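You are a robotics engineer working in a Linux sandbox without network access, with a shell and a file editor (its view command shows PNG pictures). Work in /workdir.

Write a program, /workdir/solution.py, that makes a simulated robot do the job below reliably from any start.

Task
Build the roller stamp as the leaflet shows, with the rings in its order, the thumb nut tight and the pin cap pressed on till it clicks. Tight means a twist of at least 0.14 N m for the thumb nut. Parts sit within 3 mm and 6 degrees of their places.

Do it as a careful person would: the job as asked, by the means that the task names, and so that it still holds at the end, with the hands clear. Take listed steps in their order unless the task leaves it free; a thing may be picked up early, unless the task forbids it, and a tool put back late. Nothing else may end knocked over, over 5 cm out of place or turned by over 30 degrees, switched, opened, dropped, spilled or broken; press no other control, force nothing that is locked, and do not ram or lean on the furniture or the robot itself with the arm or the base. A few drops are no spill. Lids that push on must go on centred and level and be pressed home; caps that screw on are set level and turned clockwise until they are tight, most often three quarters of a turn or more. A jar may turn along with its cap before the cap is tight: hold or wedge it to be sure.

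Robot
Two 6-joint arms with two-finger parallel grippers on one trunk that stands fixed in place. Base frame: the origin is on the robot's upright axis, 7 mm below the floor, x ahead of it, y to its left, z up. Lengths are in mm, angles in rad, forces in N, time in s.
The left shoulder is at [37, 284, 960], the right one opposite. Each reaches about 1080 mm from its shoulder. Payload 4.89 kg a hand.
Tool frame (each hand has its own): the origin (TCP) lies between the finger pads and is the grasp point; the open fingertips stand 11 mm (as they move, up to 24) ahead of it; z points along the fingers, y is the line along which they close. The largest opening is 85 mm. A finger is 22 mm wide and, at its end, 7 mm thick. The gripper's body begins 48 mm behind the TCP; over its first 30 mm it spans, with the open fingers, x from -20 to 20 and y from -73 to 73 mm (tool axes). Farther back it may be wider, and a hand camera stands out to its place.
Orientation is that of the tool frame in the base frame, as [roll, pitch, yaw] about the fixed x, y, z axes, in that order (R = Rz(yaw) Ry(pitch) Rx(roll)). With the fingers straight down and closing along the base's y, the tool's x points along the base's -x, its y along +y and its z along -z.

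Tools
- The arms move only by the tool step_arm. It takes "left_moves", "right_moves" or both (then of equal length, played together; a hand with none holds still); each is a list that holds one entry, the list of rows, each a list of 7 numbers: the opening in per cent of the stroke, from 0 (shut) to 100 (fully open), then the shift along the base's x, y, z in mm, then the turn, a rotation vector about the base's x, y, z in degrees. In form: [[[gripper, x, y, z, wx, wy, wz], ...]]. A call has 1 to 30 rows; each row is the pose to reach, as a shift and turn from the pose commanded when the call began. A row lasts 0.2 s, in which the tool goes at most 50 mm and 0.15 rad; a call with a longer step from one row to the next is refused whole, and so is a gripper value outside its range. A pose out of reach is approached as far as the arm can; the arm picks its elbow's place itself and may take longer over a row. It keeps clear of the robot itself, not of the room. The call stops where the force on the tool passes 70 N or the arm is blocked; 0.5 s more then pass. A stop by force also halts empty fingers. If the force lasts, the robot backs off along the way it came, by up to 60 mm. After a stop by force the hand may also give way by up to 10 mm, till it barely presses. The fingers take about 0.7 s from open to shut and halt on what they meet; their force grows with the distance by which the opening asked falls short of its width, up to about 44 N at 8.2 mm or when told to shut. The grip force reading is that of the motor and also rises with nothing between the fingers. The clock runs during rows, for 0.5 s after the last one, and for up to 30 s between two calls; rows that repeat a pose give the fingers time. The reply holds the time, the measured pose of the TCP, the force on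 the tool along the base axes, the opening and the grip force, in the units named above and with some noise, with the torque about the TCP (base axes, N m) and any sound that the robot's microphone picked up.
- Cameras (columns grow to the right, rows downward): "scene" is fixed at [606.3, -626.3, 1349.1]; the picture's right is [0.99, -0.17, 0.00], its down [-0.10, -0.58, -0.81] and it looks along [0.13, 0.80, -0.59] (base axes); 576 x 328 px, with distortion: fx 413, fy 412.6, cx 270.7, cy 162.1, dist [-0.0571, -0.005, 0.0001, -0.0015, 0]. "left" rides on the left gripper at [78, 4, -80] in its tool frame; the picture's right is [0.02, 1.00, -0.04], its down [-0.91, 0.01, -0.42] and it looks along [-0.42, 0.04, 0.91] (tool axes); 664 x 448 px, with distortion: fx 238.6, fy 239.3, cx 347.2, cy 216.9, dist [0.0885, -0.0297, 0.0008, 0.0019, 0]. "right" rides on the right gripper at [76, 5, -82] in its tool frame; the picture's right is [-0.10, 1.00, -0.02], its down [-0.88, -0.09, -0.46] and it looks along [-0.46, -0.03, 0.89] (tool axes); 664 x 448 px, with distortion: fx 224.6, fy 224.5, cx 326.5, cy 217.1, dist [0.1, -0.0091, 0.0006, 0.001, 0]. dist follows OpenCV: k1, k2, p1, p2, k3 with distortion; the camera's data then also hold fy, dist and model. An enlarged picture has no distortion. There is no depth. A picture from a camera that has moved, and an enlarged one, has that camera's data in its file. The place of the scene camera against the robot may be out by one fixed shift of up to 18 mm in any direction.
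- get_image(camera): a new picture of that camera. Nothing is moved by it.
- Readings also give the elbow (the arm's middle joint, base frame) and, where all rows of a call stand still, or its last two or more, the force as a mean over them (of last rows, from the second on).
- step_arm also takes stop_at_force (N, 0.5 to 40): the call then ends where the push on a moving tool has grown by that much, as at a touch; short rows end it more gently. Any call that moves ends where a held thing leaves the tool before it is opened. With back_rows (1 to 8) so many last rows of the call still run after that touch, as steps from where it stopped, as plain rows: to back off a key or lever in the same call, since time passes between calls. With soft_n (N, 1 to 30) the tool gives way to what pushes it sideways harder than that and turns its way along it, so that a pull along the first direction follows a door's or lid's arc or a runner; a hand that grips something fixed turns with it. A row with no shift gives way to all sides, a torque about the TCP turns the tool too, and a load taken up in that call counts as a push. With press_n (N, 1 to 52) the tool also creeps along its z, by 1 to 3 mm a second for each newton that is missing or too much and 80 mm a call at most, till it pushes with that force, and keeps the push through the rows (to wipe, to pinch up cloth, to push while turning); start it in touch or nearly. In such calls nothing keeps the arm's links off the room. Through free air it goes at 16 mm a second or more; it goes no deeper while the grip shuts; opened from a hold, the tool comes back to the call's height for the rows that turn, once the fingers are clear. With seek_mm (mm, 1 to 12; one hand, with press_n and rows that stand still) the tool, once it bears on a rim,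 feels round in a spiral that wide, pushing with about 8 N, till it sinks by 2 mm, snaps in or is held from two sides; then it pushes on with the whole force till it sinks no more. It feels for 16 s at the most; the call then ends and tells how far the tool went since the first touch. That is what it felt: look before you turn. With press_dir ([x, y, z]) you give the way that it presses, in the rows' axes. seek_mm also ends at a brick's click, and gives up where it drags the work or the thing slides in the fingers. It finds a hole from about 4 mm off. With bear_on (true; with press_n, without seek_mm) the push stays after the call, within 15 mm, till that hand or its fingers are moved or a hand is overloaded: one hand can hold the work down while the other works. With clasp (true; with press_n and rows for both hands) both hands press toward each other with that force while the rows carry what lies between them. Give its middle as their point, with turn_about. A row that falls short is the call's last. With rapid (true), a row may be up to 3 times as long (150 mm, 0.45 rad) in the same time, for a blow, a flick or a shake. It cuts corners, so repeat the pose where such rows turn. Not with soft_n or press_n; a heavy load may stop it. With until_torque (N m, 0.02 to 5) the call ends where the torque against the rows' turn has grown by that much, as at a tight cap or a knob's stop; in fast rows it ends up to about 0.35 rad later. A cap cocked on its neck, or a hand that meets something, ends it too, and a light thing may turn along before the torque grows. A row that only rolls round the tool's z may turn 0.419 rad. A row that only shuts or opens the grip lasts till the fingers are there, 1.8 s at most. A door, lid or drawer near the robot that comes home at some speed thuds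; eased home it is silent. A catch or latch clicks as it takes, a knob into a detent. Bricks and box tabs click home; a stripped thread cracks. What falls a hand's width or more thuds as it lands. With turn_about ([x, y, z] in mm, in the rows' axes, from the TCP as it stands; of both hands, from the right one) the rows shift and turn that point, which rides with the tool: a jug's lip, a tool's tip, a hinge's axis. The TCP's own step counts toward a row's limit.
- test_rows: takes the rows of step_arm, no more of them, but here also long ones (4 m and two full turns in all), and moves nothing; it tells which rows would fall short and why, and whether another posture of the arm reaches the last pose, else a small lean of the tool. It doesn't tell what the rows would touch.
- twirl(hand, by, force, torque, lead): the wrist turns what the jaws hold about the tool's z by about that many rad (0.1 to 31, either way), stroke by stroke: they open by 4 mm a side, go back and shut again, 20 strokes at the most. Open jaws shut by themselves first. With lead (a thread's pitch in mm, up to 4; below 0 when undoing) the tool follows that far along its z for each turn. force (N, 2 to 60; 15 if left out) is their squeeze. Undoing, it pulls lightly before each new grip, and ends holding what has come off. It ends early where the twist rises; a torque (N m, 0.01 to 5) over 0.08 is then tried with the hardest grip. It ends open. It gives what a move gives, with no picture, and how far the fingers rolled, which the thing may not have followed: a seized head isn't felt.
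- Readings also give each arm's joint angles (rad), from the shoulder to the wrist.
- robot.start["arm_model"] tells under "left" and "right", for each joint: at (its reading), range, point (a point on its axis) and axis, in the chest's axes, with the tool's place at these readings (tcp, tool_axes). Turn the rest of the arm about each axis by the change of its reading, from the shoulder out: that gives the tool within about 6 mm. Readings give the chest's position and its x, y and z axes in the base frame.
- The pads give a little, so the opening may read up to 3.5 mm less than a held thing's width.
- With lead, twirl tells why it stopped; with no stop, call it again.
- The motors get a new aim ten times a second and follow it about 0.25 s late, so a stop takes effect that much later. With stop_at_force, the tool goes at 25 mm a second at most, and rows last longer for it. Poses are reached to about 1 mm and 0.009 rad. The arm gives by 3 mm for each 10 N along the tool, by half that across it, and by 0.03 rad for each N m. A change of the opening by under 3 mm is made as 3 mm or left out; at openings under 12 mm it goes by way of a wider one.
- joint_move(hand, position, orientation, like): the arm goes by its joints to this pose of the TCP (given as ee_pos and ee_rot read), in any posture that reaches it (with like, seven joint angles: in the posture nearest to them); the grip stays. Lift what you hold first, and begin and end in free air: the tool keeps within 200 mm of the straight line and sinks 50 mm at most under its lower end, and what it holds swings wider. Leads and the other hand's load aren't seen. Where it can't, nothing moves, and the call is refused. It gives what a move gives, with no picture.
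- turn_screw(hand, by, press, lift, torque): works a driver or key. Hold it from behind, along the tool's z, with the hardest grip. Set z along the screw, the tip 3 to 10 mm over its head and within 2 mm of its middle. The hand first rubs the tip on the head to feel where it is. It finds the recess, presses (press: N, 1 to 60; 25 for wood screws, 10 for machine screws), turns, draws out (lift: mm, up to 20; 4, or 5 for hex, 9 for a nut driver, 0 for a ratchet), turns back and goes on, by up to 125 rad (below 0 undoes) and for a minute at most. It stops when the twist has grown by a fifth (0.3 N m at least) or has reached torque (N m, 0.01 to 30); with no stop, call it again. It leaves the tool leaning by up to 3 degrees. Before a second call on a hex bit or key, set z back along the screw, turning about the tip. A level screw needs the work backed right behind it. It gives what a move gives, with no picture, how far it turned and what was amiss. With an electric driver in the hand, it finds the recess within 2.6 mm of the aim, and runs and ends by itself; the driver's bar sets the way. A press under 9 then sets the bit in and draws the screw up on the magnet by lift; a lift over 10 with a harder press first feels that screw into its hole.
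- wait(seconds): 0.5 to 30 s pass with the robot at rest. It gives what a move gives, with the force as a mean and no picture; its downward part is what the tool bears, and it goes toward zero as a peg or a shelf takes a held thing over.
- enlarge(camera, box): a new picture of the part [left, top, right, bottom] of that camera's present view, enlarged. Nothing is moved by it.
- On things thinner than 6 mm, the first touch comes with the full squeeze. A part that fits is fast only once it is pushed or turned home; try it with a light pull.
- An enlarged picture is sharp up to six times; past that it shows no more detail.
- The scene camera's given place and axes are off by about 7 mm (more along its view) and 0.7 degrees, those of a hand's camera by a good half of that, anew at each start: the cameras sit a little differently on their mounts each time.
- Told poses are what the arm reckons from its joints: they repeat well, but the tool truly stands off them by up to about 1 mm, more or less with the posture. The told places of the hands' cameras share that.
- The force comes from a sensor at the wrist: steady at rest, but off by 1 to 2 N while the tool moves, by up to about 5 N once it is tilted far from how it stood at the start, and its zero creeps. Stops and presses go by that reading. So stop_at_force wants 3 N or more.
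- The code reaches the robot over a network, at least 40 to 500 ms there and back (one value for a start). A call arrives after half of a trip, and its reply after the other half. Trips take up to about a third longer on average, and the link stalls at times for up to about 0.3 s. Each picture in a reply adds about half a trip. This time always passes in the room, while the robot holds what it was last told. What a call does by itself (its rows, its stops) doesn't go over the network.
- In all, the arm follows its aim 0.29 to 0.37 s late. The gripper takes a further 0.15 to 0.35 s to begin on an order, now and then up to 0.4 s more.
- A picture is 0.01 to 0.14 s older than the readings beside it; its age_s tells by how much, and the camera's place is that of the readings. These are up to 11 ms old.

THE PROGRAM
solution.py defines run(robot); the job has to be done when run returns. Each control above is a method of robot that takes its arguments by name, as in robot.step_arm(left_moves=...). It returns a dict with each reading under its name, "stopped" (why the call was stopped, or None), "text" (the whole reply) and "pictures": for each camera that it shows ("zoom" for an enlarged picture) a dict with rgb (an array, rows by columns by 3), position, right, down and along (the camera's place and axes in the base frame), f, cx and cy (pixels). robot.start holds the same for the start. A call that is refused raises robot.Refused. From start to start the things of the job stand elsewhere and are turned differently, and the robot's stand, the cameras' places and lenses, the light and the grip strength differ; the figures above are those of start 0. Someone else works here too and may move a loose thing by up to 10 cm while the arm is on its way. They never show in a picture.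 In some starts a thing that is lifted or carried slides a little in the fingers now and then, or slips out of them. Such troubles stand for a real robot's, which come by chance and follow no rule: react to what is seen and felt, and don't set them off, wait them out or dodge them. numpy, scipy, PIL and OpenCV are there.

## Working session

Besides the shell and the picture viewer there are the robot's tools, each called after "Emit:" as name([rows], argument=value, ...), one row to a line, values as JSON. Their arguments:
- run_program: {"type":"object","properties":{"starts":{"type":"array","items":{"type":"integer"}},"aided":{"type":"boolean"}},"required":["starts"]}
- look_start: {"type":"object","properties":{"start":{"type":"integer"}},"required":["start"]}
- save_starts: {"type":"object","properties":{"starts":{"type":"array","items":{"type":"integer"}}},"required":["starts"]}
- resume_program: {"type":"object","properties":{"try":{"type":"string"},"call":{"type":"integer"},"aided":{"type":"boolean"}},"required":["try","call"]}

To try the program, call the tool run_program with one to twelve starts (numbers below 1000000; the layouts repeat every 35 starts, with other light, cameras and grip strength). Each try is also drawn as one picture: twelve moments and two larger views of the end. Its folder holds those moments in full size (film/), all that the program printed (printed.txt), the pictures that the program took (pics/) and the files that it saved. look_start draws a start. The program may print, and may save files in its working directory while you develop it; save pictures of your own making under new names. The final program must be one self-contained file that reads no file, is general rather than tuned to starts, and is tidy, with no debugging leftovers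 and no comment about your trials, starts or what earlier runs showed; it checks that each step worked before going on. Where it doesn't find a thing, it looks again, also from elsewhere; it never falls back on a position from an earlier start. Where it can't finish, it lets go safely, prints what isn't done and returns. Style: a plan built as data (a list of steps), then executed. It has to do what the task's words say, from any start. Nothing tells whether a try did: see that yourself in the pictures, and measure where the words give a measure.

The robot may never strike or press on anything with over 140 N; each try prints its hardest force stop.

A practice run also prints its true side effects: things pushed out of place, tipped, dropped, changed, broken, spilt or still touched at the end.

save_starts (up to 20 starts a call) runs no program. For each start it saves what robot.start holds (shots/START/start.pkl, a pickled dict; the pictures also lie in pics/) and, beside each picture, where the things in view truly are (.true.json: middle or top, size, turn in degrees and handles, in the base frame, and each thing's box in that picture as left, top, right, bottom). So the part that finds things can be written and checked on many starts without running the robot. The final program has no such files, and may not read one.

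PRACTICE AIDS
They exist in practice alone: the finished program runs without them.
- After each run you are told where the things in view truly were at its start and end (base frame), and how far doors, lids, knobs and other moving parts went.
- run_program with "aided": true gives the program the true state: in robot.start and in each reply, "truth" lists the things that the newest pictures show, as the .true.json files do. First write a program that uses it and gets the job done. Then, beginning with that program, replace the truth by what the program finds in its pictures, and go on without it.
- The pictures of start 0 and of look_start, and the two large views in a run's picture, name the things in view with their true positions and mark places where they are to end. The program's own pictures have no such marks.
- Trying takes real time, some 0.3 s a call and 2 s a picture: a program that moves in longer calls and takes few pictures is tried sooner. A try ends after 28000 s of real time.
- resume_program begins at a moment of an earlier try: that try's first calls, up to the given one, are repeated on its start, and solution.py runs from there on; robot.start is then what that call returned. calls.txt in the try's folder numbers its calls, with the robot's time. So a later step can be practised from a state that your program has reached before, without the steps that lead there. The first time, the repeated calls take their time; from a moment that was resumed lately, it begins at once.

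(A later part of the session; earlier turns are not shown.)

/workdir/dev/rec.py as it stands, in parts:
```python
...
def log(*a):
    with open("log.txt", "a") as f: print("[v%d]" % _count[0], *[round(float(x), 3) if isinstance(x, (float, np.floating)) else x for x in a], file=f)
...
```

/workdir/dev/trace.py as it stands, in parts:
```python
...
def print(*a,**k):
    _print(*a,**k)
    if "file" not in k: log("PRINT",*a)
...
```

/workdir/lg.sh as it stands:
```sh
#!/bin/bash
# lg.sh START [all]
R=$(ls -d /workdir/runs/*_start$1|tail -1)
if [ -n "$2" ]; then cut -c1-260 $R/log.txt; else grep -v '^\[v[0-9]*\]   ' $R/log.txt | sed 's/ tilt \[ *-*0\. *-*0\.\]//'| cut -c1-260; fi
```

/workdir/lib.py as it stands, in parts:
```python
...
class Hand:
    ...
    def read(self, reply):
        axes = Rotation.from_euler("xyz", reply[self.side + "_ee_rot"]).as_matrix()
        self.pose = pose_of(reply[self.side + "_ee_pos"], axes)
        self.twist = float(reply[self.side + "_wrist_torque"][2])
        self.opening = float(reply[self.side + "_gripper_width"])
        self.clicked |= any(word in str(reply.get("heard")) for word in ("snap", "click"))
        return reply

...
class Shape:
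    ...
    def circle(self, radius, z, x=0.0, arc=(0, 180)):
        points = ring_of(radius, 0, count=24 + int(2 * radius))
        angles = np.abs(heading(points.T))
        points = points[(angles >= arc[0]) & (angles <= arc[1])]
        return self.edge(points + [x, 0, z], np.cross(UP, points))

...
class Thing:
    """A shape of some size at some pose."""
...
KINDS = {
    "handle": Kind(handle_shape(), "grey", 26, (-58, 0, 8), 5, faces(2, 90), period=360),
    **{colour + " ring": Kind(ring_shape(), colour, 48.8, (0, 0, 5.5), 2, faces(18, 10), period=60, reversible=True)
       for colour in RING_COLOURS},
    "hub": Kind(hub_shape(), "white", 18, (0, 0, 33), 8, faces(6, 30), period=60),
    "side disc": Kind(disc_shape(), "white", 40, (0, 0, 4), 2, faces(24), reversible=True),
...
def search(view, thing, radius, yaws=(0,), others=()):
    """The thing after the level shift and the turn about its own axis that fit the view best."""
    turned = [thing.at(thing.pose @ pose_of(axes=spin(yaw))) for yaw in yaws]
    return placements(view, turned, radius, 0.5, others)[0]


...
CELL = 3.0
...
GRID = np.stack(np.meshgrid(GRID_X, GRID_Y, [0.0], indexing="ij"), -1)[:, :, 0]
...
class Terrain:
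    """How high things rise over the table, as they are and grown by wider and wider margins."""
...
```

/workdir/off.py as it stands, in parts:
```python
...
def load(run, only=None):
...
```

Emit:
run_program(starts=[152,154,155,156,158,159,160,162,163,165], aided=true)

```text
start 152: the program ran to its end; ended at 241 s after 161 calls; force stops 0; side effects: none; picture: runs/029_start152/film.png
truly, at the start (base frame, mm): roller stamp handle middle [864.0, -120.0, 779.0], turned -103.0 degrees; roller hub middle [893.0, -301.0, 765.0], turned 11.0 degrees; blue bone ring middle [745.0, 127.0, 745.0], turned -15.0 degrees; green dot ring middle [934.0, -204.0, 745.0], turned -56.0 degrees; yellow paw ring middle [745.0, -86.0, 745.0], turned -105.0 degrees; red heart ring middle [806.0, -382.0, 745.0], turned -84.0 degrees; side disc middle [733.0, -6.0, 744.0], turned -92.0 degrees; ink roller middle [971.0, -12.0, 766.0], turned 130.0 degrees; thumb nut middle [819.0, -291.0, 747.0], turned 107.0 degrees; pin cap middle [983.0, -158.0, 747.0], turned 160.0 degrees; battery lamp middle [802.0, 186.0, 776.0], turned -91.0 degrees; red kennel layer middle [783.0, 431.0, 786.0], turned -89.0 degrees; green grass layer middle [813.0, 432.0, 786.0], turned -89.0 degrees; light box case middle [931.0, 284.0, 787.0], turned -94.0 degrees; light box lid middle [939.0, 126.0, 755.0], turned -94.0 degrees; teal tree layer middle [843.0, 433.0, 786.0], turned -89.0 degrees
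truly, at the end (base frame, mm): roller stamp handle middle [864.0, -120.0, 779.0], turned -103.0 degrees; roller hub middle [893.0, -301.0, 765.0], turned 11.0 degrees; blue bone ring middle [745.0, 127.0, 745.0], turned -15.0 degrees; green dot ring middle [934.0, -204.0, 745.0], turned -56.0 degrees; yellow paw ring middle [745.0, -86.0, 745.0], turned -105.0 degrees; red heart ring middle [806.0, -382.0, 745.0], turned -84.0 degrees; side disc middle [733.0, -6.0, 744.0], turned -92.0 degrees; ink roller middle [971.0, -12.0, 766.0], turned 130.0 degrees; thumb nut middle [819.0, -291.0, 747.0], turned 107.0 degrees; pin cap middle [983.0, -158.0, 747.0], turned 160.0 degrees; red kennel layer middle [783.0, 431.0, 786.0], turned -89.0 degrees; green grass layer middle [813.0, 432.0, 786.0], turned -89.0 degrees; teal tree layer middle [843.0, 433.0, 786.0], turned -89.0 degrees; white diffuser middle [873.0, 433.0, 786.0], turned -89.0 degrees; battery lamp middle [802.0, 186.0, 776.0], turned -91.0 degrees; brown dog layer middle [903.0, 434.0, 786.0], turned -89.0 degrees
Setback in the step 'lay the handle where both hands can work on it': there is no way to take the handle.
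Setback in the step 'lay the handle where both hands can work on it': there is no way to take the handle.
Setback in the step 'lay the handle where both hands can work on it': there is no way to take the handle.
Setback in the step 'lay the handle where both hands can work on it': there is no way to take the handle.
Setback in the step 'lay the handle where both hands can work on it': there is no way to take the handle.
Setback in the step 'lay the handle where both hands can work on it': there is no way to take the handle.
Setback in the step 'lay the handle where both hands can work on it': there is no way to take the handle.
Setback in the step 'lay the handle where both hands can work on it': there is no way to take the handle.
Not done: lay the handle where both hands can work on it; put the hub on the axle; put ring 1 on the hub; put ring 2 on the hub; put ring 3 on the hub; put ring 4 on the hub; put the side disc on the axle; set the thumb nut on the thread; tighten the thumb nut; put the ink roller on the pin; set the pin cap on the pin; press the pin cap on till it clicks; take the hands away.

start 154: the program ran to its end; ended at 880 s after 449 calls; force stops 0; side effects: none; picture: runs/029_start154/film.png
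truly, at the start (base frame, mm): roller stamp handle middle [748.0, 33.0, 774.0], turned -90.0 degrees; roller hub middle [770.0, -141.0, 760.0], turned -78.0 degrees; green dot ring middle [695.0, 180.0, 740.0], turned 36.0 degrees; red heart ring middle [686.0, -237.0, 740.0], turned 3.0 degrees; yellow paw ring middle [904.0, 16.0, 740.0], turned 101.0 degrees; blue bone ring middle [675.0, -10.0, 740.0], turned -144.0 degrees; side disc middle [879.0, -184.0, 738.0], turned 141.0 degrees; ink roller middle [928.0, -211.0, 761.0], turned 94.0 degrees; thumb nut middle [805.0, -219.0, 741.0], turned 48.0 degrees; pin cap middle [923.0, 122.0, 741.0], turned -26.0 degrees; battery lamp middle [737.0, 312.0, 770.0], turned -77.0 degrees; light box case middle [854.0, 379.0, 780.0], turned -79.0 degrees; light box lid middle [843.0, 190.0, 749.0], turned -121.0 degrees; red kennel layer middle [761.0, 560.0, 779.0], turned -96.0 degrees; green grass layer middle [790.0, 557.0, 779.0], turned -96.0 degrees; yellow baby t-shirt middle [818.0, -473.0, 756.0], its own corners (two of the hem, then the upper outer ends) [[788.0, -519.0, 735.0], [761.0, -457.0, 735.0], [791.0, -424.0, 735.0], [880.0, -555.0, 735.0]], the middle of its top edge [812.0, -444.0, 764.0], 28% lying open
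truly, at the end (base frame, mm): roller stamp handle middle [728.0, 55.0, 774.0], turned -48.0 degrees; green dot ring middle [751.0, 30.0, 753.0], turned -59.0 degrees; red heart ring middle [751.0, 30.0, 764.0], turned 1.0 degrees; yellow paw ring middle [750.0, 30.0, 776.0], turned 61.0 degrees; blue bone ring middle [750.0, 30.0, 788.0], turned -179.0 degrees; side disc middle [751.0, 30.0, 799.0], turned 126.0 degrees; ink roller middle [778.0, -1.0, 769.0], turned 55.0 degrees; thumb nut middle [750.0, 30.0, 812.0], turned -125.0 degrees; pin cap middle [777.0, 0.0, 804.0], turned 12.0 degrees; battery lamp middle [737.0, 312.0, 770.0], turned -77.0 degrees; red kennel layer middle [761.0, 560.0, 779.0], turned -96.0 degrees; green grass layer middle [790.0, 557.0, 779.0], turned -96.0 degrees; yellow baby t-shirt middle [818.0, -473.0, 756.0], its own corners (two of the hem, then the upper outer ends) [[788.0, -519.0, 735.0], [761.0, -457.0, 735.0], [791.0, -424.0, 735.0], [880.0, -555.0, 735.0]], the middle of its top edge [812.0, -444.0, 764.0], 28% lying open; light box case middle [854.0, 379.0, 780.0], turned -79.0 degrees; teal tree layer middle [819.0, 554.0, 779.0], turned -96.0 degrees; white diffuser middle [848.0, 551.0, 779.0], turned -96.0 degrees
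The thumb nut took a twist of 0.21 N m.
Setback in the step 'set the pin cap on the pin': the pin cap is no longer where it was.
The roller stamp is built, with its rings in the order green, red, yellow, blue.

start 155: the program ran to its end; ended at 2090 s after 574 calls; force stops 0; side effects: roller hub on the floor; picture: runs/029_start155/film.png
truly, at the start (base frame, mm): roller stamp handle middle [832.0, -150.0, 783.0], turned 176.0 degrees; roller hub middle [645.0, -291.0, 769.0], turned -90.0 degrees; blue bone ring middle [637.0, -84.0, 749.0], turned 30.0 degrees; red heart ring middle [944.0, -2.0, 749.0], turned -47.0 degrees; yellow paw ring middle [846.0, -31.0, 749.0], turned -161.0 degrees; green dot ring middle [722.0, 76.0, 749.0], turned -124.0 degrees; side disc middle [825.0, -315.0, 747.0], turned -162.0 degrees; ink roller middle [711.0, -235.0, 770.0], turned 73.0 degrees; thumb nut middle [766.0, 138.0, 750.0], turned -120.0 degrees; pin cap middle [692.0, -61.0, 750.0], turned -3.0 degrees; battery lamp middle [770.0, 216.0, 777.0], turned -73.0 degrees; yellow baby t-shirt middle [783.0, -552.0, 765.0], its own corners (two of the hem, then the upper outer ends) [[750.0, -596.0, 744.0], [727.0, -533.0, 744.0], [760.0, -501.0, 744.0], [840.0, -638.0, 744.0]], the middle of its top edge [779.0, -523.0, 773.0], 28% lying open; light box lid middle [876.0, 135.0, 757.0], turned -92.0 degrees
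truly, at the end (base frame, mm): roller stamp handle middle [756.0, -63.0, 783.0], turned 100.0 degrees; roller hub middle [708.0, -196.0, 18.0], turned -109.0 degrees; blue bone ring middle [637.0, -84.0, 749.0], turned 30.0 degrees; red heart ring middle [944.0, -2.0, 749.0], turned -47.0 degrees; yellow paw ring middle [846.0, -31.0, 749.0], turned -161.0 degrees; green dot ring middle [722.0, 76.0, 749.0], turned -124.0 degrees; side disc middle [825.0, -315.0, 747.0], turned -162.0 degrees; ink roller middle [711.0, -235.0, 770.0], turned 73.0 degrees; thumb nut middle [766.0, 138.0, 750.0], turned -120.0 degrees; pin cap middle [692.0, -61.0, 750.0], turned -3.0 degrees; red kennel layer middle [785.0, 474.0, 787.0], turned -97.0 degrees; green grass layer middle [812.0, 470.0, 787.0], turned -97.0 degrees; battery lamp middle [770.0, 216.0, 777.0], turned -73.0 degrees; yellow baby t-shirt middle [783.0, -552.0, 765.0], its own corners (two of the hem, then the upper outer ends) [[750.0, -596.0, 744.0], [727.0, -533.0, 744.0], [760.0, -501.0, 744.0], [840.0, -638.0, 744.0]], the middle of its top edge [779.0, -523.0, 773.0], 28% lying open; teal tree layer middle [840.0, 467.0, 787.0], turned -97.0 degrees; white diffuser middle [868.0, 464.0, 787.0], turned -97.0 degrees
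Setback in the step 'put the hub on the axle': the right hand was stopped: stopped in row 1 (right hand): the held thing left the tool; the commanded pose is now the measured one.
Setback in the step 'put the hub on the axle': the hub is not to be seen.
Setback in the step 'put the hub on the axle': the hub is not to be seen.
Setback in the step 'put the hub on the axle': the hub is not to be seen.
Setback in the step 'put the hub on the axle': the hub is not to be seen.
Setback in the step 'put the hub on the axle': the hub is not to be seen.
Setback in the step 'put the hub on the axle': the hub is not to be seen.
Setback in the step 'put the hub on the axle': the hub is not to be seen.
Not done: put the hub on the axle; put ring 1 on the hub; put ring 2 on the hub; put ring 3 on the hub; put ring 4 on the hub; put the side disc on the axle; set the thumb nut on the thread; tighten the thumb nut; put the ink roller on the pin; set the pin cap on the pin; press the pin cap on till it clicks; take the hands away.

start 156: the program ran to its end; ended at 825 s after 412 calls; force stops 0; side effects: none; picture: runs/029_start156/film.png
truly, at the start (base frame, mm): roller stamp handle middle [939.0, -153.0, 781.0], turned -98.0 degrees; roller hub middle [790.0, -135.0, 768.0], turned -20.0 degrees; red heart ring middle [789.0, 59.0, 749.0], turned 133.0 degrees; green dot ring middle [765.0, -6.0, 749.0], turned 17.0 degrees; yellow paw ring middle [869.0, 77.0, 749.0], turned -80.0 degrees; blue bone ring middle [727.0, -95.0, 749.0], turned -106.0 degrees; side disc middle [812.0, -303.0, 748.0], turned 180.0 degrees; ink roller middle [700.0, -199.0, 769.0], turned -111.0 degrees; thumb nut middle [835.0, -22.0, 751.0], turned 138.0 degrees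; pin cap middle [833.0, 168.0, 751.0], turned -174.0 degrees; battery lamp middle [791.0, 213.0, 782.0], turned -59.0 degrees; yellow baby t-shirt middle [864.0, -502.0, 766.0], its own corners (two of the hem, then the upper outer ends) [[833.0, -547.0, 746.0], [807.0, -484.0, 746.0], [839.0, -452.0, 745.0], [924.0, -585.0, 745.0]], the middle of its top edge [859.0, -472.0, 774.0], 28% lying open
truly, at the end (base frame, mm): roller stamp handle middle [710.0, 29.0, 781.0], turned -99.0 degrees; roller hub middle [705.0, -2.0, 776.0], turned 31.0 degrees; red heart ring middle [706.0, -2.0, 761.0], turned 90.0 degrees; green dot ring middle [705.0, -2.0, 772.0], turned 91.0 degrees; yellow paw ring middle [705.0, -2.0, 783.0], turned -89.0 degrees; blue bone ring middle [705.0, -2.0, 794.0], turned -30.0 degrees; side disc middle [705.0, -1.0, 804.0], turned -132.0 degrees; ink roller middle [699.0, -39.0, 777.0], turned -21.0 degrees; thumb nut middle [705.0, -2.0, 816.0], turned 174.0 degrees; pin cap middle [699.0, -39.0, 809.0], turned 106.0 degrees; red kennel layer middle [775.0, 519.0, 792.0], turned -89.0 degrees; green grass layer middle [806.0, 519.0, 792.0], turned -89.0 degrees; battery lamp middle [791.0, 213.0, 782.0], turned -59.0 degrees; teal tree layer middle [837.0, 520.0, 792.0], turned -89.0 degrees; white diffuser middle [868.0, 520.0, 792.0], turned -89.0 degrees; yellow baby t-shirt middle [864.0, -502.0, 766.0], its own corners (two of the hem, then the upper outer ends) [[833.0, -547.0, 746.0], [807.0, -484.0, 746.0], [839.0, -452.0, 745.0], [924.0, -585.0, 745.0]], the middle of its top edge [859.0, -472.0, 774.0], 28% lying open
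Setback in the step 'put ring 4 on the hub': the blue ring is no longer where it was.
The thumb nut took a twist of 0.25 N m.
The roller stamp is built, with its rings in the order red, green, yellow, blue.

start 158: the program ran to its end; ended at 942 s after 471 calls; force stops 0; side effects: none; picture: runs/029_start158/film.png
truly, at the start (base frame, mm): roller stamp handle middle [848.0, 26.0, 778.0], turned -178.0 degrees; roller hub middle [675.0, 199.0, 765.0], turned -119.0 degrees; blue bone ring middle [820.0, -164.0, 746.0], turned -179.0 degrees; red heart ring middle [676.0, 104.0, 746.0], turned -110.0 degrees; yellow paw ring middle [897.0, -183.0, 746.0], turned 174.0 degrees; green dot ring middle [774.0, 166.0, 746.0], turned 93.0 degrees; side disc middle [887.0, -66.0, 745.0], turned -53.0 degrees; ink roller middle [745.0, -274.0, 766.0], turned 2.0 degrees; thumb nut middle [637.0, -14.0, 748.0], turned -43.0 degrees; pin cap middle [816.0, 87.0, 748.0], turned -164.0 degrees; battery lamp middle [727.0, 375.0, 776.0], turned -41.0 degrees; light box lid middle [832.0, 280.0, 755.0], turned -91.0 degrees; yellow baby t-shirt middle [821.0, -399.0, 763.0], its own corners (two of the hem, then the upper outer ends) [[792.0, -446.0, 742.0], [763.0, -385.0, 742.0], [793.0, -351.0, 741.0], [885.0, -480.0, 742.0]], the middle of its top edge [814.0, -370.0, 770.0], 28% lying open; light box case middle [831.0, 451.0, 786.0], turned -62.0 degrees
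truly, at the end (base frame, mm): roller stamp handle middle [755.0, -17.0, 778.0], turned 99.0 degrees; roller hub middle [749.0, 14.0, 773.0], turned 150.0 degrees; blue bone ring middle [750.0, 14.0, 758.0], turned -90.0 degrees; red heart ring middle [750.0, 14.0, 769.0], turned -150.0 degrees; yellow paw ring middle [749.0, 14.0, 780.0], turned -90.0 degrees; green dot ring middle [749.0, 14.0, 791.0], turned -30.0 degrees; side disc middle [750.0, 14.0, 801.0], turned 3.0 degrees; ink roller middle [743.0, 52.0, 774.0], turned 107.0 degrees; thumb nut middle [750.0, 14.0, 813.0], turned 171.0 degrees; pin cap middle [743.0, 51.0, 807.0], turned 124.0 degrees; battery lamp middle [727.0, 375.0, 776.0], turned -41.0 degrees; yellow baby t-shirt middle [821.0, -399.0, 763.0], its own corners (two of the hem, then the upper outer ends) [[792.0, -446.0, 742.0], [763.0, -385.0, 742.0], [793.0, -351.0, 741.0], [885.0, -480.0, 742.0]], the middle of its top edge [814.0, -370.0, 770.0], 28% lying open; light box case middle [831.0, 451.0, 786.0], turned -62.0 degrees; light box lid middle [832.0, 280.0, 755.0], turned -91.0 degrees
Setback in the step 'put the hub on the axle': the left hand was stopped: stopped in row 3 (left hand): the held thing left the tool; the commanded pose is now the measured one.
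Setback in the step 'put ring 4 on the hub': the left hand was stopped: stopped in row 4 (left hand): the held thing left the tool; the commanded pose is now the measured one.
The thumb nut took a twist of 0.23 N m.
The roller stamp is built, with its rings in the order blue, red, yellow, green.

start 159: the program ran to its end; ended at 760 s after 390 calls; force stops 0; side effects: none; picture: runs/029_start159/film.png
truly, at the start (base frame, mm): roller stamp handle middle [856.0, -20.0, 779.0], turned 149.0 degrees; roller hub middle [709.0, 130.0, 765.0], turned 36.0 degrees; green dot ring middle [901.0, -147.0, 747.0], turned 124.0 degrees; red heart ring middle [687.0, 42.0, 747.0], turned -120.0 degrees; yellow paw ring middle [716.0, -57.0, 747.0], turned -27.0 degrees; blue bone ring middle [817.0, -153.0, 747.0], turned 174.0 degrees; side disc middle [802.0, 109.0, 745.0], turned 88.0 degrees; ink roller middle [737.0, -241.0, 766.0], turned -143.0 degrees; thumb nut middle [728.0, -123.0, 748.0], turned 71.0 degrees; pin cap middle [903.0, 130.0, 748.0], turned 114.0 degrees; battery lamp middle [684.0, 211.0, 776.0], turned -75.0 degrees; light box lid middle [860.0, 223.0, 756.0], turned -94.0 degrees
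truly, at the end (base frame, mm): roller stamp handle middle [659.0, -150.0, 779.0], turned 90.0 degrees; green dot ring middle [659.0, -119.0, 759.0], turned -135.0 degrees; red heart ring middle [659.0, -119.0, 770.0], turned -75.0 degrees; yellow paw ring middle [659.0, -119.0, 781.0], turned -15.0 degrees; blue bone ring middle [659.0, -119.0, 792.0], turned -135.0 degrees; side disc middle [659.0, -119.0, 801.0], turned 86.0 degrees; ink roller middle [659.0, -81.0, 774.0], turned -59.0 degrees; thumb nut middle [659.0, -119.0, 814.0], turned 92.0 degrees; pin cap middle [659.0, -81.0, 807.0], turned 111.0 degrees; battery lamp middle [684.0, 211.0, 776.0], turned -75.0 degrees; red kennel layer middle [734.0, 525.0, 785.0], turned -83.0 degrees; green grass layer middle [762.0, 528.0, 785.0], turned -83.0 degrees; teal tree layer middle [790.0, 531.0, 785.0], turned -83.0 degrees; white diffuser middle [818.0, 535.0, 785.0], turned -83.0 degrees; yellow baby t-shirt middle [826.0, -496.0, 764.0], its own corners (two of the hem, then the upper outer ends) [[797.0, -542.0, 743.0], [769.0, -481.0, 743.0], [799.0, -447.0, 742.0], [890.0, -577.0, 742.0]], the middle of its top edge [820.0, -467.0, 771.0], 28% lying open; brown dog layer middle [846.0, 538.0, 785.0], turned -83.0 degrees
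The thumb nut took a twist of 0.17 N m.
The roller stamp is built, with its rings in the order green, red, yellow, blue.

start 160: the program ran to its end; ended at 841 s after 468 calls; force stops 0; side effects: none; picture: runs/029_start160/film.png
truly, at the start (base frame, mm): roller stamp handle middle [725.0, -85.0, 778.0], turned -112.0 degrees; roller hub middle [756.0, 108.0, 763.0], turned 40.0 degrees; blue bone ring middle [826.0, -69.0, 743.0], turned 55.0 degrees; green dot ring middle [802.0, 195.0, 743.0], turned 87.0 degrees; yellow paw ring middle [875.0, 43.0, 743.0], turned -84.0 degrees; red heart ring middle [859.0, -140.0, 743.0], turned -108.0 degrees; side disc middle [733.0, -244.0, 741.0], turned 125.0 degrees; ink roller middle [955.0, -34.0, 764.0], turned -71.0 degrees; thumb nut middle [866.0, 98.0, 745.0], turned 126.0 degrees; pin cap middle [921.0, -63.0, 745.0], turned -124.0 degrees; yellow baby t-shirt middle [833.0, -471.0, 759.0], its own corners (two of the hem, then the upper outer ends) [[801.0, -515.0, 739.0], [777.0, -453.0, 739.0], [809.0, -421.0, 738.0], [891.0, -556.0, 738.0]], the middle of its top edge [828.0, -442.0, 767.0], 28% lying open; battery lamp middle [789.0, 323.0, 772.0], turned -67.0 degrees
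truly, at the end (base frame, mm): roller stamp handle middle [710.0, -28.0, 778.0], turned -100.0 degrees; blue bone ring middle [704.0, -61.0, 756.0], turned -179.0 degrees; green dot ring middle [704.0, -61.0, 768.0], turned 1.0 degrees; yellow paw ring middle [703.0, -60.0, 780.0], turned -119.0 degrees; red heart ring middle [703.0, -60.0, 792.0], turned -59.0 degrees; side disc middle [704.0, -61.0, 802.0], turned 170.0 degrees; ink roller middle [697.0, -101.0, 773.0], turned -40.0 degrees; thumb nut middle [704.0, -61.0, 815.0], turned 65.0 degrees; pin cap middle [697.0, -101.0, 808.0], turned -54.0 degrees; battery lamp middle [789.0, 323.0, 772.0], turned -67.0 degrees; red kennel layer middle [803.0, 568.0, 782.0], turned -96.0 degrees; yellow baby t-shirt middle [833.0, -471.0, 759.0], its own corners (two of the hem, then the upper outer ends) [[801.0, -515.0, 739.0], [777.0, -453.0, 739.0], [809.0, -421.0, 738.0], [891.0, -556.0, 738.0]], the middle of its top edge [828.0, -442.0, 767.0], 28% lying open; green grass layer middle [831.0, 565.0, 782.0], turned -96.0 degrees; teal tree layer middle [860.0, 562.0, 782.0], turned -96.0 degrees
Setback in the step 'lay the handle where both hands can work on it': the handle is no longer where it was.
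The thumb nut took a twist of 0.25 N m.
Setback in the step 'put the ink roller on the pin': the ink roller is no longer where it was.
The roller stamp is built, with its rings in the order blue, green, yellow, red.

start 162: the program ran to its end; ended at 731 s after 390 calls; force stops 0; side effects: none; picture: runs/029_start162/film.png
truly, at the start (base frame, mm): roller stamp handle middle [783.0, 58.0, 779.0], turned -107.0 degrees; roller hub middle [854.0, -199.0, 765.0], turned -64.0 degrees; red heart ring middle [719.0, 187.0, 746.0], turned 90.0 degrees; blue bone ring middle [661.0, -173.0, 746.0], turned -53.0 degrees; yellow paw ring middle [646.0, 153.0, 746.0], turned 83.0 degrees; green dot ring middle [861.0, 115.0, 746.0], turned -15.0 degrees; side disc middle [727.0, -88.0, 744.0], turned -172.0 degrees; ink roller middle [699.0, 245.0, 766.0], turned -164.0 degrees; thumb nut middle [892.0, 1.0, 747.0], turned 51.0 degrees; pin cap middle [819.0, 173.0, 747.0], turned -11.0 degrees; battery lamp middle [666.0, 287.0, 778.0], turned -134.0 degrees; light box case middle [807.0, 452.0, 789.0], turned -90.0 degrees; light box lid middle [840.0, 291.0, 756.0], turned -87.0 degrees; red kennel layer middle [667.0, 616.0, 788.0], turned -91.0 degrees; green grass layer middle [698.0, 615.0, 788.0], turned -91.0 degrees; white diffuser middle [759.0, 614.0, 788.0], turned -91.0 degrees
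truly, at the end (base frame, mm): roller stamp handle middle [733.0, 42.0, 779.0], turned -60.0 degrees; roller hub middle [749.0, 15.0, 773.0], turned -60.0 degrees; red heart ring middle [749.0, 15.0, 758.0], turned -60.0 degrees; blue bone ring middle [749.0, 15.0, 769.0], turned -60.0 degrees; yellow paw ring middle [749.0, 15.0, 781.0], turned 60.0 degrees; green dot ring middle [749.0, 15.0, 792.0], turned -60.0 degrees; side disc middle [749.0, 15.0, 802.0], turned 143.0 degrees; ink roller middle [768.0, -18.0, 774.0], turned 169.0 degrees; thumb nut middle [749.0, 15.0, 814.0], turned 143.0 degrees; pin cap middle [768.0, -19.0, 807.0], turned -38.0 degrees; green grass layer middle [698.0, 615.0, 788.0], turned -91.0 degrees; yellow baby t-shirt middle [802.0, -415.0, 762.0], its own corners (two of the hem, then the upper outer ends) [[774.0, -462.0, 742.0], [744.0, -401.0, 742.0], [773.0, -367.0, 741.0], [869.0, -493.0, 741.0]], the middle of its top edge [795.0, -385.0, 770.0], 28% lying open; light box case middle [807.0, 452.0, 789.0], turned -90.0 degrees; teal tree layer middle [729.0, 615.0, 788.0], turned -91.0 degrees; white diffuser middle [759.0, 614.0, 788.0], turned -91.0 degrees; brown dog layer middle [790.0, 614.0, 788.0], turned -91.0 degrees
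The thumb nut took a twist of 0.25 N m.
The roller stamp is built, with its rings in the order red, blue, yellow, green.

start 163: the program ran to its end; ended at 874 s after 483 calls; force stops 0; side effects: none; picture: runs/029_start163/film.png
truly, at the start (base frame, mm): roller stamp handle middle [768.0, 2.0, 780.0], turned -93.0 degrees; roller hub middle [852.0, 115.0, 766.0], turned 59.0 degrees; red heart ring middle [715.0, 156.0, 747.0], turned -35.0 degrees; green dot ring middle [782.0, -129.0, 747.0], turned 141.0 degrees; yellow paw ring middle [903.0, -70.0, 747.0], turned 48.0 degrees; blue bone ring middle [639.0, 55.0, 747.0], turned -89.0 degrees; side disc middle [804.0, -199.0, 746.0], turned 16.0 degrees; ink roller middle [636.0, -118.0, 767.0], turned -20.0 degrees; thumb nut middle [795.0, 182.0, 749.0], turned 97.0 degrees; pin cap middle [604.0, -41.0, 749.0], turned 130.0 degrees; battery lamp middle [648.0, 284.0, 779.0], turned -93.0 degrees; light box lid middle [807.0, 319.0, 757.0], turned -87.0 degrees; light box case middle [739.0, 467.0, 790.0], turned -81.0 degrees
truly, at the end (base frame, mm): roller stamp handle middle [754.0, 14.0, 780.0], turned -97.0 degrees; roller hub middle [750.0, -17.0, 774.0], turned 62.0 degrees; red heart ring middle [750.0, -17.0, 759.0], turned -118.0 degrees; green dot ring middle [750.0, -17.0, 770.0], turned -118.0 degrees; yellow paw ring middle [750.0, -17.0, 782.0], turned -178.0 degrees; blue bone ring middle [750.0, -17.0, 793.0], turned -58.0 degrees; side disc middle [750.0, -17.0, 803.0], turned 55.0 degrees; ink roller middle [745.0, -55.0, 775.0], turned 52.0 degrees; thumb nut middle [750.0, -17.0, 815.0], turned -127.0 degrees; pin cap middle [745.0, -55.0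, 808.0], turned -170.0 degrees; battery lamp middle [648.0, 284.0, 779.0], turned -93.0 degrees; light box case middle [739.0, 467.0, 790.0], turned -81.0 degrees; red kennel layer middle [590.0, 623.0, 789.0], turned -83.0 degrees; green grass layer middle [620.0, 626.0, 789.0], turned -83.0 degrees; teal tree layer middle [650.0, 630.0, 789.0], turned -83.0 degrees; white diffuser middle [680.0, 633.0, 789.0], turned -83.0 degrees
Setback in the step 'put ring 3 on the hub': the right hand was stopped: stopped in row 4 (right hand): the held thing left the tool; the commanded pose is now the measured one.
Setback in the step 'put ring 4 on the hub': the right hand was stopped: stopped in row 3 (right hand): the held thing left the tool; the commanded pose is now the measured one.
The thumb nut took a twist of 0.21 N m.
The roller stamp is built, with its rings in the order red, green, yellow, blue.

start 165: the program ran to its end; ended at 1070 s after 489 calls; force stops 0; side effects: none; picture: runs/029_start165/film.png
truly, at the start (base frame, mm): roller stamp handle middle [864.0, 95.0, 770.0], turned 176.0 degrees; roller hub middle [967.0, 193.0, 756.0], turned -178.0 degrees; red heart ring middle [863.0, -21.0, 736.0], turned -122.0 degrees; green dot ring middle [809.0, -135.0, 736.0], turned -145.0 degrees; yellow paw ring middle [855.0, 255.0, 736.0], turned 59.0 degrees; blue bone ring middle [897.0, -86.0, 736.0], turned 51.0 degrees; side disc middle [730.0, 164.0, 735.0], turned 91.0 degrees; ink roller middle [775.0, 300.0, 757.0], turned 28.0 degrees; thumb nut middle [951.0, -12.0, 738.0], turned -2.0 degrees; pin cap middle [785.0, -10.0, 738.0], turned 6.0 degrees; battery lamp middle [720.0, 404.0, 767.0], turned -87.0 degrees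; light box lid middle [877.0, 383.0, 746.0], turned -97.0 degrees; light box case middle [876.0, 546.0, 778.0], turned -86.0 degrees; red kennel layer middle [735.0, 688.0, 777.0], turned -86.0 degrees
truly, at the end (base frame, mm): roller stamp handle middle [735.0, -2.0, 770.0], turned 90.0 degrees; red heart ring middle [735.0, 30.0, 749.0], turned 164.0 degrees; green dot ring middle [735.0, 30.0, 761.0], turned -136.0 degrees; yellow paw ring middle [735.0, 30.0, 772.0], turned 44.0 degrees; blue bone ring middle [735.0, 30.0, 784.0], turned 104.0 degrees; side disc middle [735.0, 30.0, 794.0], turned 47.0 degrees; ink roller middle [735.0, 70.0, 765.0], turned -63.0 degrees; thumb nut middle [735.0, 30.0, 807.0], turned -121.0 degrees; pin cap middle [735.0, 70.0, 800.0], turned -53.0 degrees; battery lamp middle [720.0, 404.0, 767.0], turned -87.0 degrees; red kennel layer middle [735.0, 688.0, 777.0], turned -86.0 degrees; light box lid middle [877.0, 383.0, 746.0], turned -97.0 degrees
Setback in the step 'put ring 2 on the hub': the green ring is no longer where it was.
The thumb nut took a twist of 0.26 N m.
Setback in the step 'set the pin cap on the pin': the pin cap is no longer where it was.
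The roller stamp is built, with its rings in the order red, green, yellow, blue.
```

```bash
cd /workdir; ./lg.sh 155 all | sed -n '/===== 3/,/PRINT/p' | cut -c1-210; ./lg.sh 155 all | grep -A6 -m1 'PRINT' | cut -c1-200; echo; ./lg.sh 159 all | grep -B22 -A1 '] twist' | cut -c1-140 | awk '{print $1,$2,$(NF-3),$(NF-2),$NF}' | tr '\n' ';'; python - <<'EOF'
import pickle,cv2,numpy as np
from lib import *
ims=[]
for s in (152,155):
    d=pickle.load(open(f'runs/029_start{s}/state_2.pkl','rb'))
    t=Terrain(d['clutter'],d['table'],[Thing(KINDS[n].shape,p,d['scale']) for n,p in d['loose'].items()],[])
    h=np.clip((t.layers[0]-d['table'])*3,0,255).astype(np.uint8); im=cv2.applyColorMap(h,cv2.COLORMAP_JET); im[~d['top']]//=2
    for hd in d['hands']:
        c=(hd['shoulder'][:2]-GRID[0,0,:2])/CELL; cv2.circle(im,(int(c[1]),int(c[0])),int(835/CELL),(255,255,255),1)
    ims.append(cv2.resize(im[::-1,::-1],None,fx=2,fy=2,interpolation=0))
cv2.imwrite('m1.png',np.hstack(ims))
EOF
```

```text
[v17] ===== 3 put the hub on the axle call 47 real 100
[v17] transfer hub ('right', '[ 644.76 -291.94  794.78] yaw 149.8 tilt [0. 0.]', '[750.12 -30.21 803.35] yaw -165.0 tilt [0. 0.]', 'w18 cost 6 awk 0.6 5.1')
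[v17]   #48  r [46.2  0.   0.   0.   0.   0.   0. ]  -> [760.7 -91.9 811.8] F [-0.5  0.5 -0.1] Tz -0.01 w 39.6 
[v17]   #49  r [46.2  0.   0.  38.   0.   0.  -0. ]  -> [761.  -91.9 850.1] F [-1.3 -0.3  0.6] Tz -0.01 w 39.6 
[v17]   #50  r [  46.2 -116.2 -200.    -0.3   -0.     0.2   50. ]  -> [ 644.3 -292.2  849.3] F [-0.7  0.6  0.5] Tz 0.0 w 39.6 
[v18] look_closely hub [ 644.83 -291.44  743.85] yaw -30.4 tilt [0. 0.]  sup 0.938  TRUE [ 645. -291.] z [743.0, 795.0] yaw -90.0
[v18]   #52  r [ 46.2   0.    0.  -54.4   0.    0.    0. ] {'stop_at_force': 5} -> [ 644.8 -292.1  794.6] F [-0.9  0.6 -0.4] Tz 0.0 w 39.6 
[v19] look_closely hub [ 645.02 -291.44  743.47] yaw -32.3 tilt [0. 0.]  sup 0.718 newest 0.66 TRUE [ 645. -291.] z [743.0, 795.0] yaw -90.0
[v19]   #54  r [46.2  0.2  0.7 -0.1 -0.1 -0.2 -2.2]  -> [ 645.2 -290.5  794.6] F [0.1 0.3 0.7] Tz 0.02 w 39.6 
[v19]   #55  r [46.2 -0.2 -0.9 -0.1 -0.2 -0.2 -0.1]  -> [ 644.5 -292.   794.6] F [-0.8 -0.4  0. ] Tz 0.01 w 39.6 
[v19]   #56  r [12.1  0.   0.   0.   0.   0.   0. ]  -> [ 644.5 -292.   794.6] F [-0.7 -0.1  0.4] Tz 0.02 w 19.6 
[v19]   #57  r [12.1  0.   0.  98.6 -0.   0.   0. ]  -> [ 644.6 -291.9  893.6] F [-0.5  0.3  0.2] Tz -0.02 w 19.2  heard: thud
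[v19]   #58  r [ 12.1 132.6 268.9  -0.4   0.1   0.5  47.3]  -> [ 648.9 -283.2  894.1] F [-0.6 -0.3  0.3] Tz -0.01 w 10.4 stopped in row 1 (right hand): the held thing left the tool; the commanded pose is now th
[v19] PRINT Setback in the step 'put the hub on the axle': the right hand was stopped: stopped in row 1 (right hand): the held thing left the tool; the commanded pose is now the measured one.
[v19] PRINT Setback in the step 'put the hub on the axle': the right hand was stopped: stopped in row 1 (right hand): the held thing left the tool; the commanded pose is now the measured one.
[v19]   #59 wait r  {'seconds': 0.5} -> [ 648.9 -283.4  894. ] F [-0.8 -0.2  0.2] Tz -0.01 w 10.4  heard: thud
[v19]   #60 wait r  {'seconds': 0.5} -> [ 648.9 -283.3  894. ] F [-0.6 -0.4  0. ] Tz -0.01 w 10.4 
[v19]   #61  r [21.6  0.   0.   0.   0.   0.   0. ]  -> [ 648.9 -283.3  894. ] F [-0.7 -0.2  0.3] Tz -0.01 w 18.5 
[v19]   #62  r [  21.6 -109.1 -106.6  136.     0.1    0.5   30.8]  -> [ 539.6 -389.9 1029.9] F [-1.   0.4 -0.1] Tz -0.01 w 18.5 
[v19]   #63  r [  21.6  238.5  359.8 -162.8   -0.3    0.2   -0. ]  -> [778.2 -30.4 867.4] F [-0.2  0.   0.3] Tz 0.01 w 18.5 
[v19]   #64  r [52.9  0.   0.   0.   0.   0.   0. ]  -> [778.1 -30.2 867.1] F [-0.7 -0.4  0.3] Tz 0.01 w 45.5 

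[v75] #279 Tz 0.15 26.0;[v75] #280 Tz 0.12 26.0;[v75] #281 Tz 0.09 26.0;[v75] #282 Tz 0.1 25.5;[v75] #283 Tz 0.12 26.0;[v75] #284 Tz 0.12 26.0;[v75] #285 Tz 0.11 26.0;[v75] #286 Tz 0.1 26.0;[v75] #287 Tz 0.12 25.5;[v75] #288 Tz 0.15 26.0;[v75] #289 Tz 0.14 26.0;[v75] #290 Tz 0.13 26.0;[v75] #291 Tz 0.12 26.0;[v75] #292 Tz 0.15 25.5;[v75] #293 Tz 0.16 26.0;[v75] #294 Tz 0.13 26.0;[v75] #295 Tz 0.11 26.0;[v75] #296 Tz 0.09 26.0;[v75] #297 Tz 0.1 25.5;[v75] #298 Tz 0.12 26.0;[v75] #299 Tz 0.12 26.0;[v75] #300 Tz 0.11 26.0;[v75] twist 0.17 grip 18.3;[v75] #301 Tz 0.0 38.0;
```

View /workdir/m1.png

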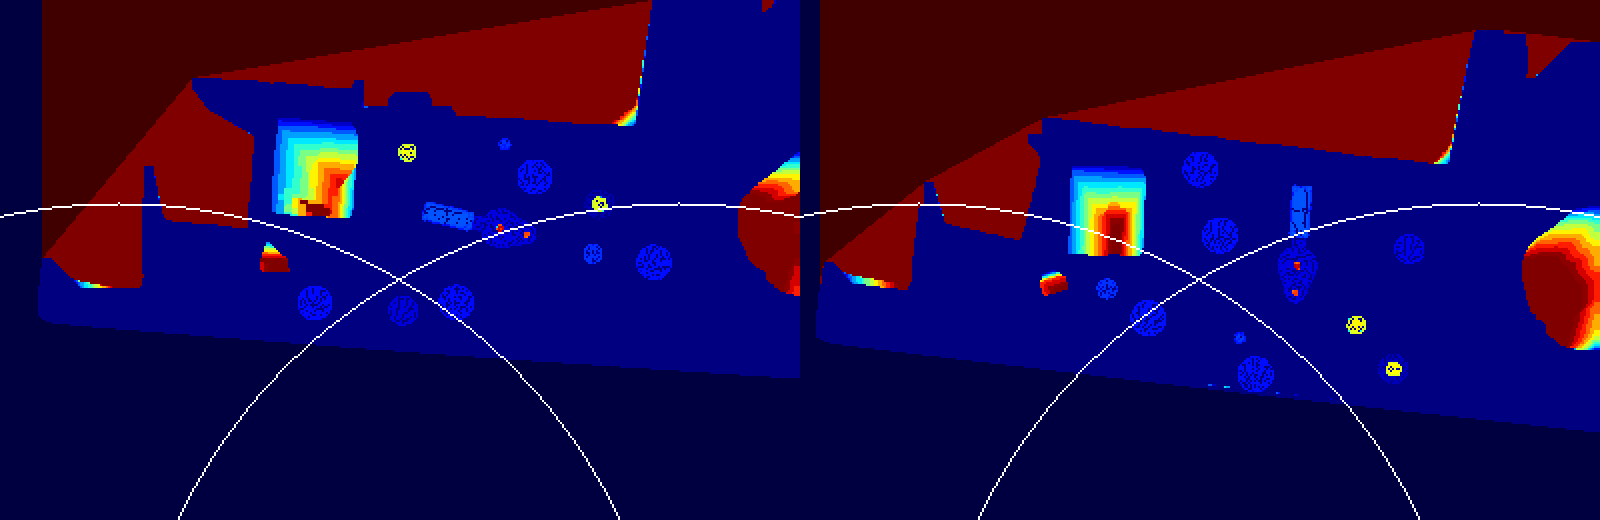

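```bash
cd /workdir && for s in 159 149 150 140; do ./lg.sh $s all | sed -n '/===== 10/,/===== 11/p' | grep -E 'until_torque|-3\. *\]' | sed -E 's/.*until_torque.*Tz ([-0-9.]+) w [0-9.]+ ?(stopped in row [0-9]+)?.*/[R \1 \2]/; s/.*Tz ([-0-9.]+) w.*/\1/' | tr '\n' ' ' | sed 's/0\././g'; echo; done
python - <<'EOF'
import glob,re,numpy as np
for r in sorted(glob.glob('runs/02[789]*')):
    L=open(r+'/log.txt').read().split('\n')
    for i,l in enumerate(L):
        if '#' in l and 'left the tool' in l:
            def pos(x): return np.array(re.search(r'-> \[(.*?)\]',x)[1].split(),float)
            j=i
            while not re.search(r'[lr] \[ *[\d.]+( +-?0\. *){6}\]',L[j]): j-=1
            k=next((k for k in range(i,len(L)) if 'inspect' in L[k] or 'transfer' in L[k]),None)
            t=re.search(r'TRUE \[(.*?)\]',L[k]); 
            print(r[5:],'calls after grip',i-j,'row',re.search(r'row (\d+)',l)[1],'moved',(pos(l)-pos(L[j])).round(),'thud',['thud' in x for x in L[j+1:i+2]],'landed from grip',t and (np.array(t[1].split(),float)-pos(L[j])[:2]).round(),L[k].split(' spot')[0][-14:] if t else '', 'tilt' in L[k].split('TRUE')[-1])
EOF
```

```text
[R .03 ] [R .03 ] [R .04 ] [R .04 ] [R .02 ] [R -.12 stopped in row 30] .12 .17 .15 .14 .14 .16 .16 .15 .12 .09 .1 .12 .12 .11 .1 .12 .15 .14 .13 .12 .15 .16 .13 .11 .09 .1 .12 .12 .11 
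[R .02 ] [R .0 ] [R .01 ] [R -.01 ] [R -.01 ] [R -.02 ] [R .0 ] [R .02 ] [R -.11 stopped in row 12] .05 .13 .1 .14 .15 .16 .12 .15 .13 .18 
[R -.01 ] [R -.03 ] [R .02 ] [R -.01 ] [R .02 ] [R .0 ] [R -.11 stopped in row 30] .1 .13 .15 .16 .19 
[R .03 ] [R .04 ] [R .04 ] [R .02 ] [R .02 ] [R .02 ] [R .03 ] [R .03 ] [R -.13 stopped in row 7] .2 .21 .16 .19 .19 .21 .2 .18 .14 .14 .19 .15 .16 .14 .18 .2 .19 .19 .16 .2 .2 .2 .18 .13 .15 .16 .16 .15 .13 
027_start1 calls after grip 2 row 5 moved [-55. -15.  26.] thud [False, False, False] landed from grip None  True
027_start1 calls after grip 2 row 8 moved [-143.  225.   95.] thud [False, False, False] landed from grip [-83. 159.] pect side disc False
027_start13 calls after grip 1 row 3 moved [ 1.  0. 96.] thud [False, False] landed from grip [ 3. -3.] 1] inspect hub False
027_start24 calls after grip 2 row 7 moved [ -96. -101.   96.] thud [False, True, False] landed from grip [-65. -68.] pect blue ring False
027_start24 calls after grip 1 row 3 moved [ 0. -0. 97.] thud [True, False] landed from grip [ 5. -1.] pect side disc False
027_start24 calls after grip 2 row 6 moved [  48. -109.   97.] thud [False, True, False] landed from grip [ -8. -28.] nspect pin cap True
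027_start8 calls after grip 1 row 3 moved [ 0.  1. 93.] thud [False, False] landed from grip [0. 2.] ect ink roller False
028_start146 calls after grip 6 row 1 moved [-84. 212.  96.] thud [False, False, False, False, False, False, False] landed from grip [-130.  166.] ect green ring True
028_start146 calls after grip 1 row 3 moved [ 0. -0. 98.] thud [False, False] landed from grip [ -4. -58.] pect thumb nut True
028_start149 calls after grip 2 row 6 moved [ -19. -139.   99.] thud [False, False, False] landed from grip [-107. -142.] spect red ring True
028_start149 calls after grip 2 row 7 moved [  49. -232.   99.] thud [False, False, False] landed from grip [ 167. -163.] ect ink roller True
028_start149 calls after grip 2 row 5 moved [-8. -2. 38.] thud [False, False, False] landed from grip [ 1. -8.] ect ink roller True
029_start155 calls after grip 2 row 1 moved [  4.   9. 100.] thud [True, True, False] landed from grip [64. 96.] 9] inspect hub True
029_start158 calls after grip 1 row 3 moved [ 0.  0. 93.] thud [False, False] landed from grip [5. 0.] 9] inspect hub False
029_start158 calls after grip 2 row 4 moved [  -9. -126.   94.] thud [False, True, False] landed from grip [  2. -60.] ect green ring False
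029_start163 calls after grip 2 row 4 moved [-12.  34.  94.] thud [False, False, False] landed from grip [-7. 43.] ct yellow ring False
029_start163 calls after grip 1 row 3 moved [ 0.  0. 94.] thud [False, False] landed from grip [ 0. -1.] pect blue ring False
```

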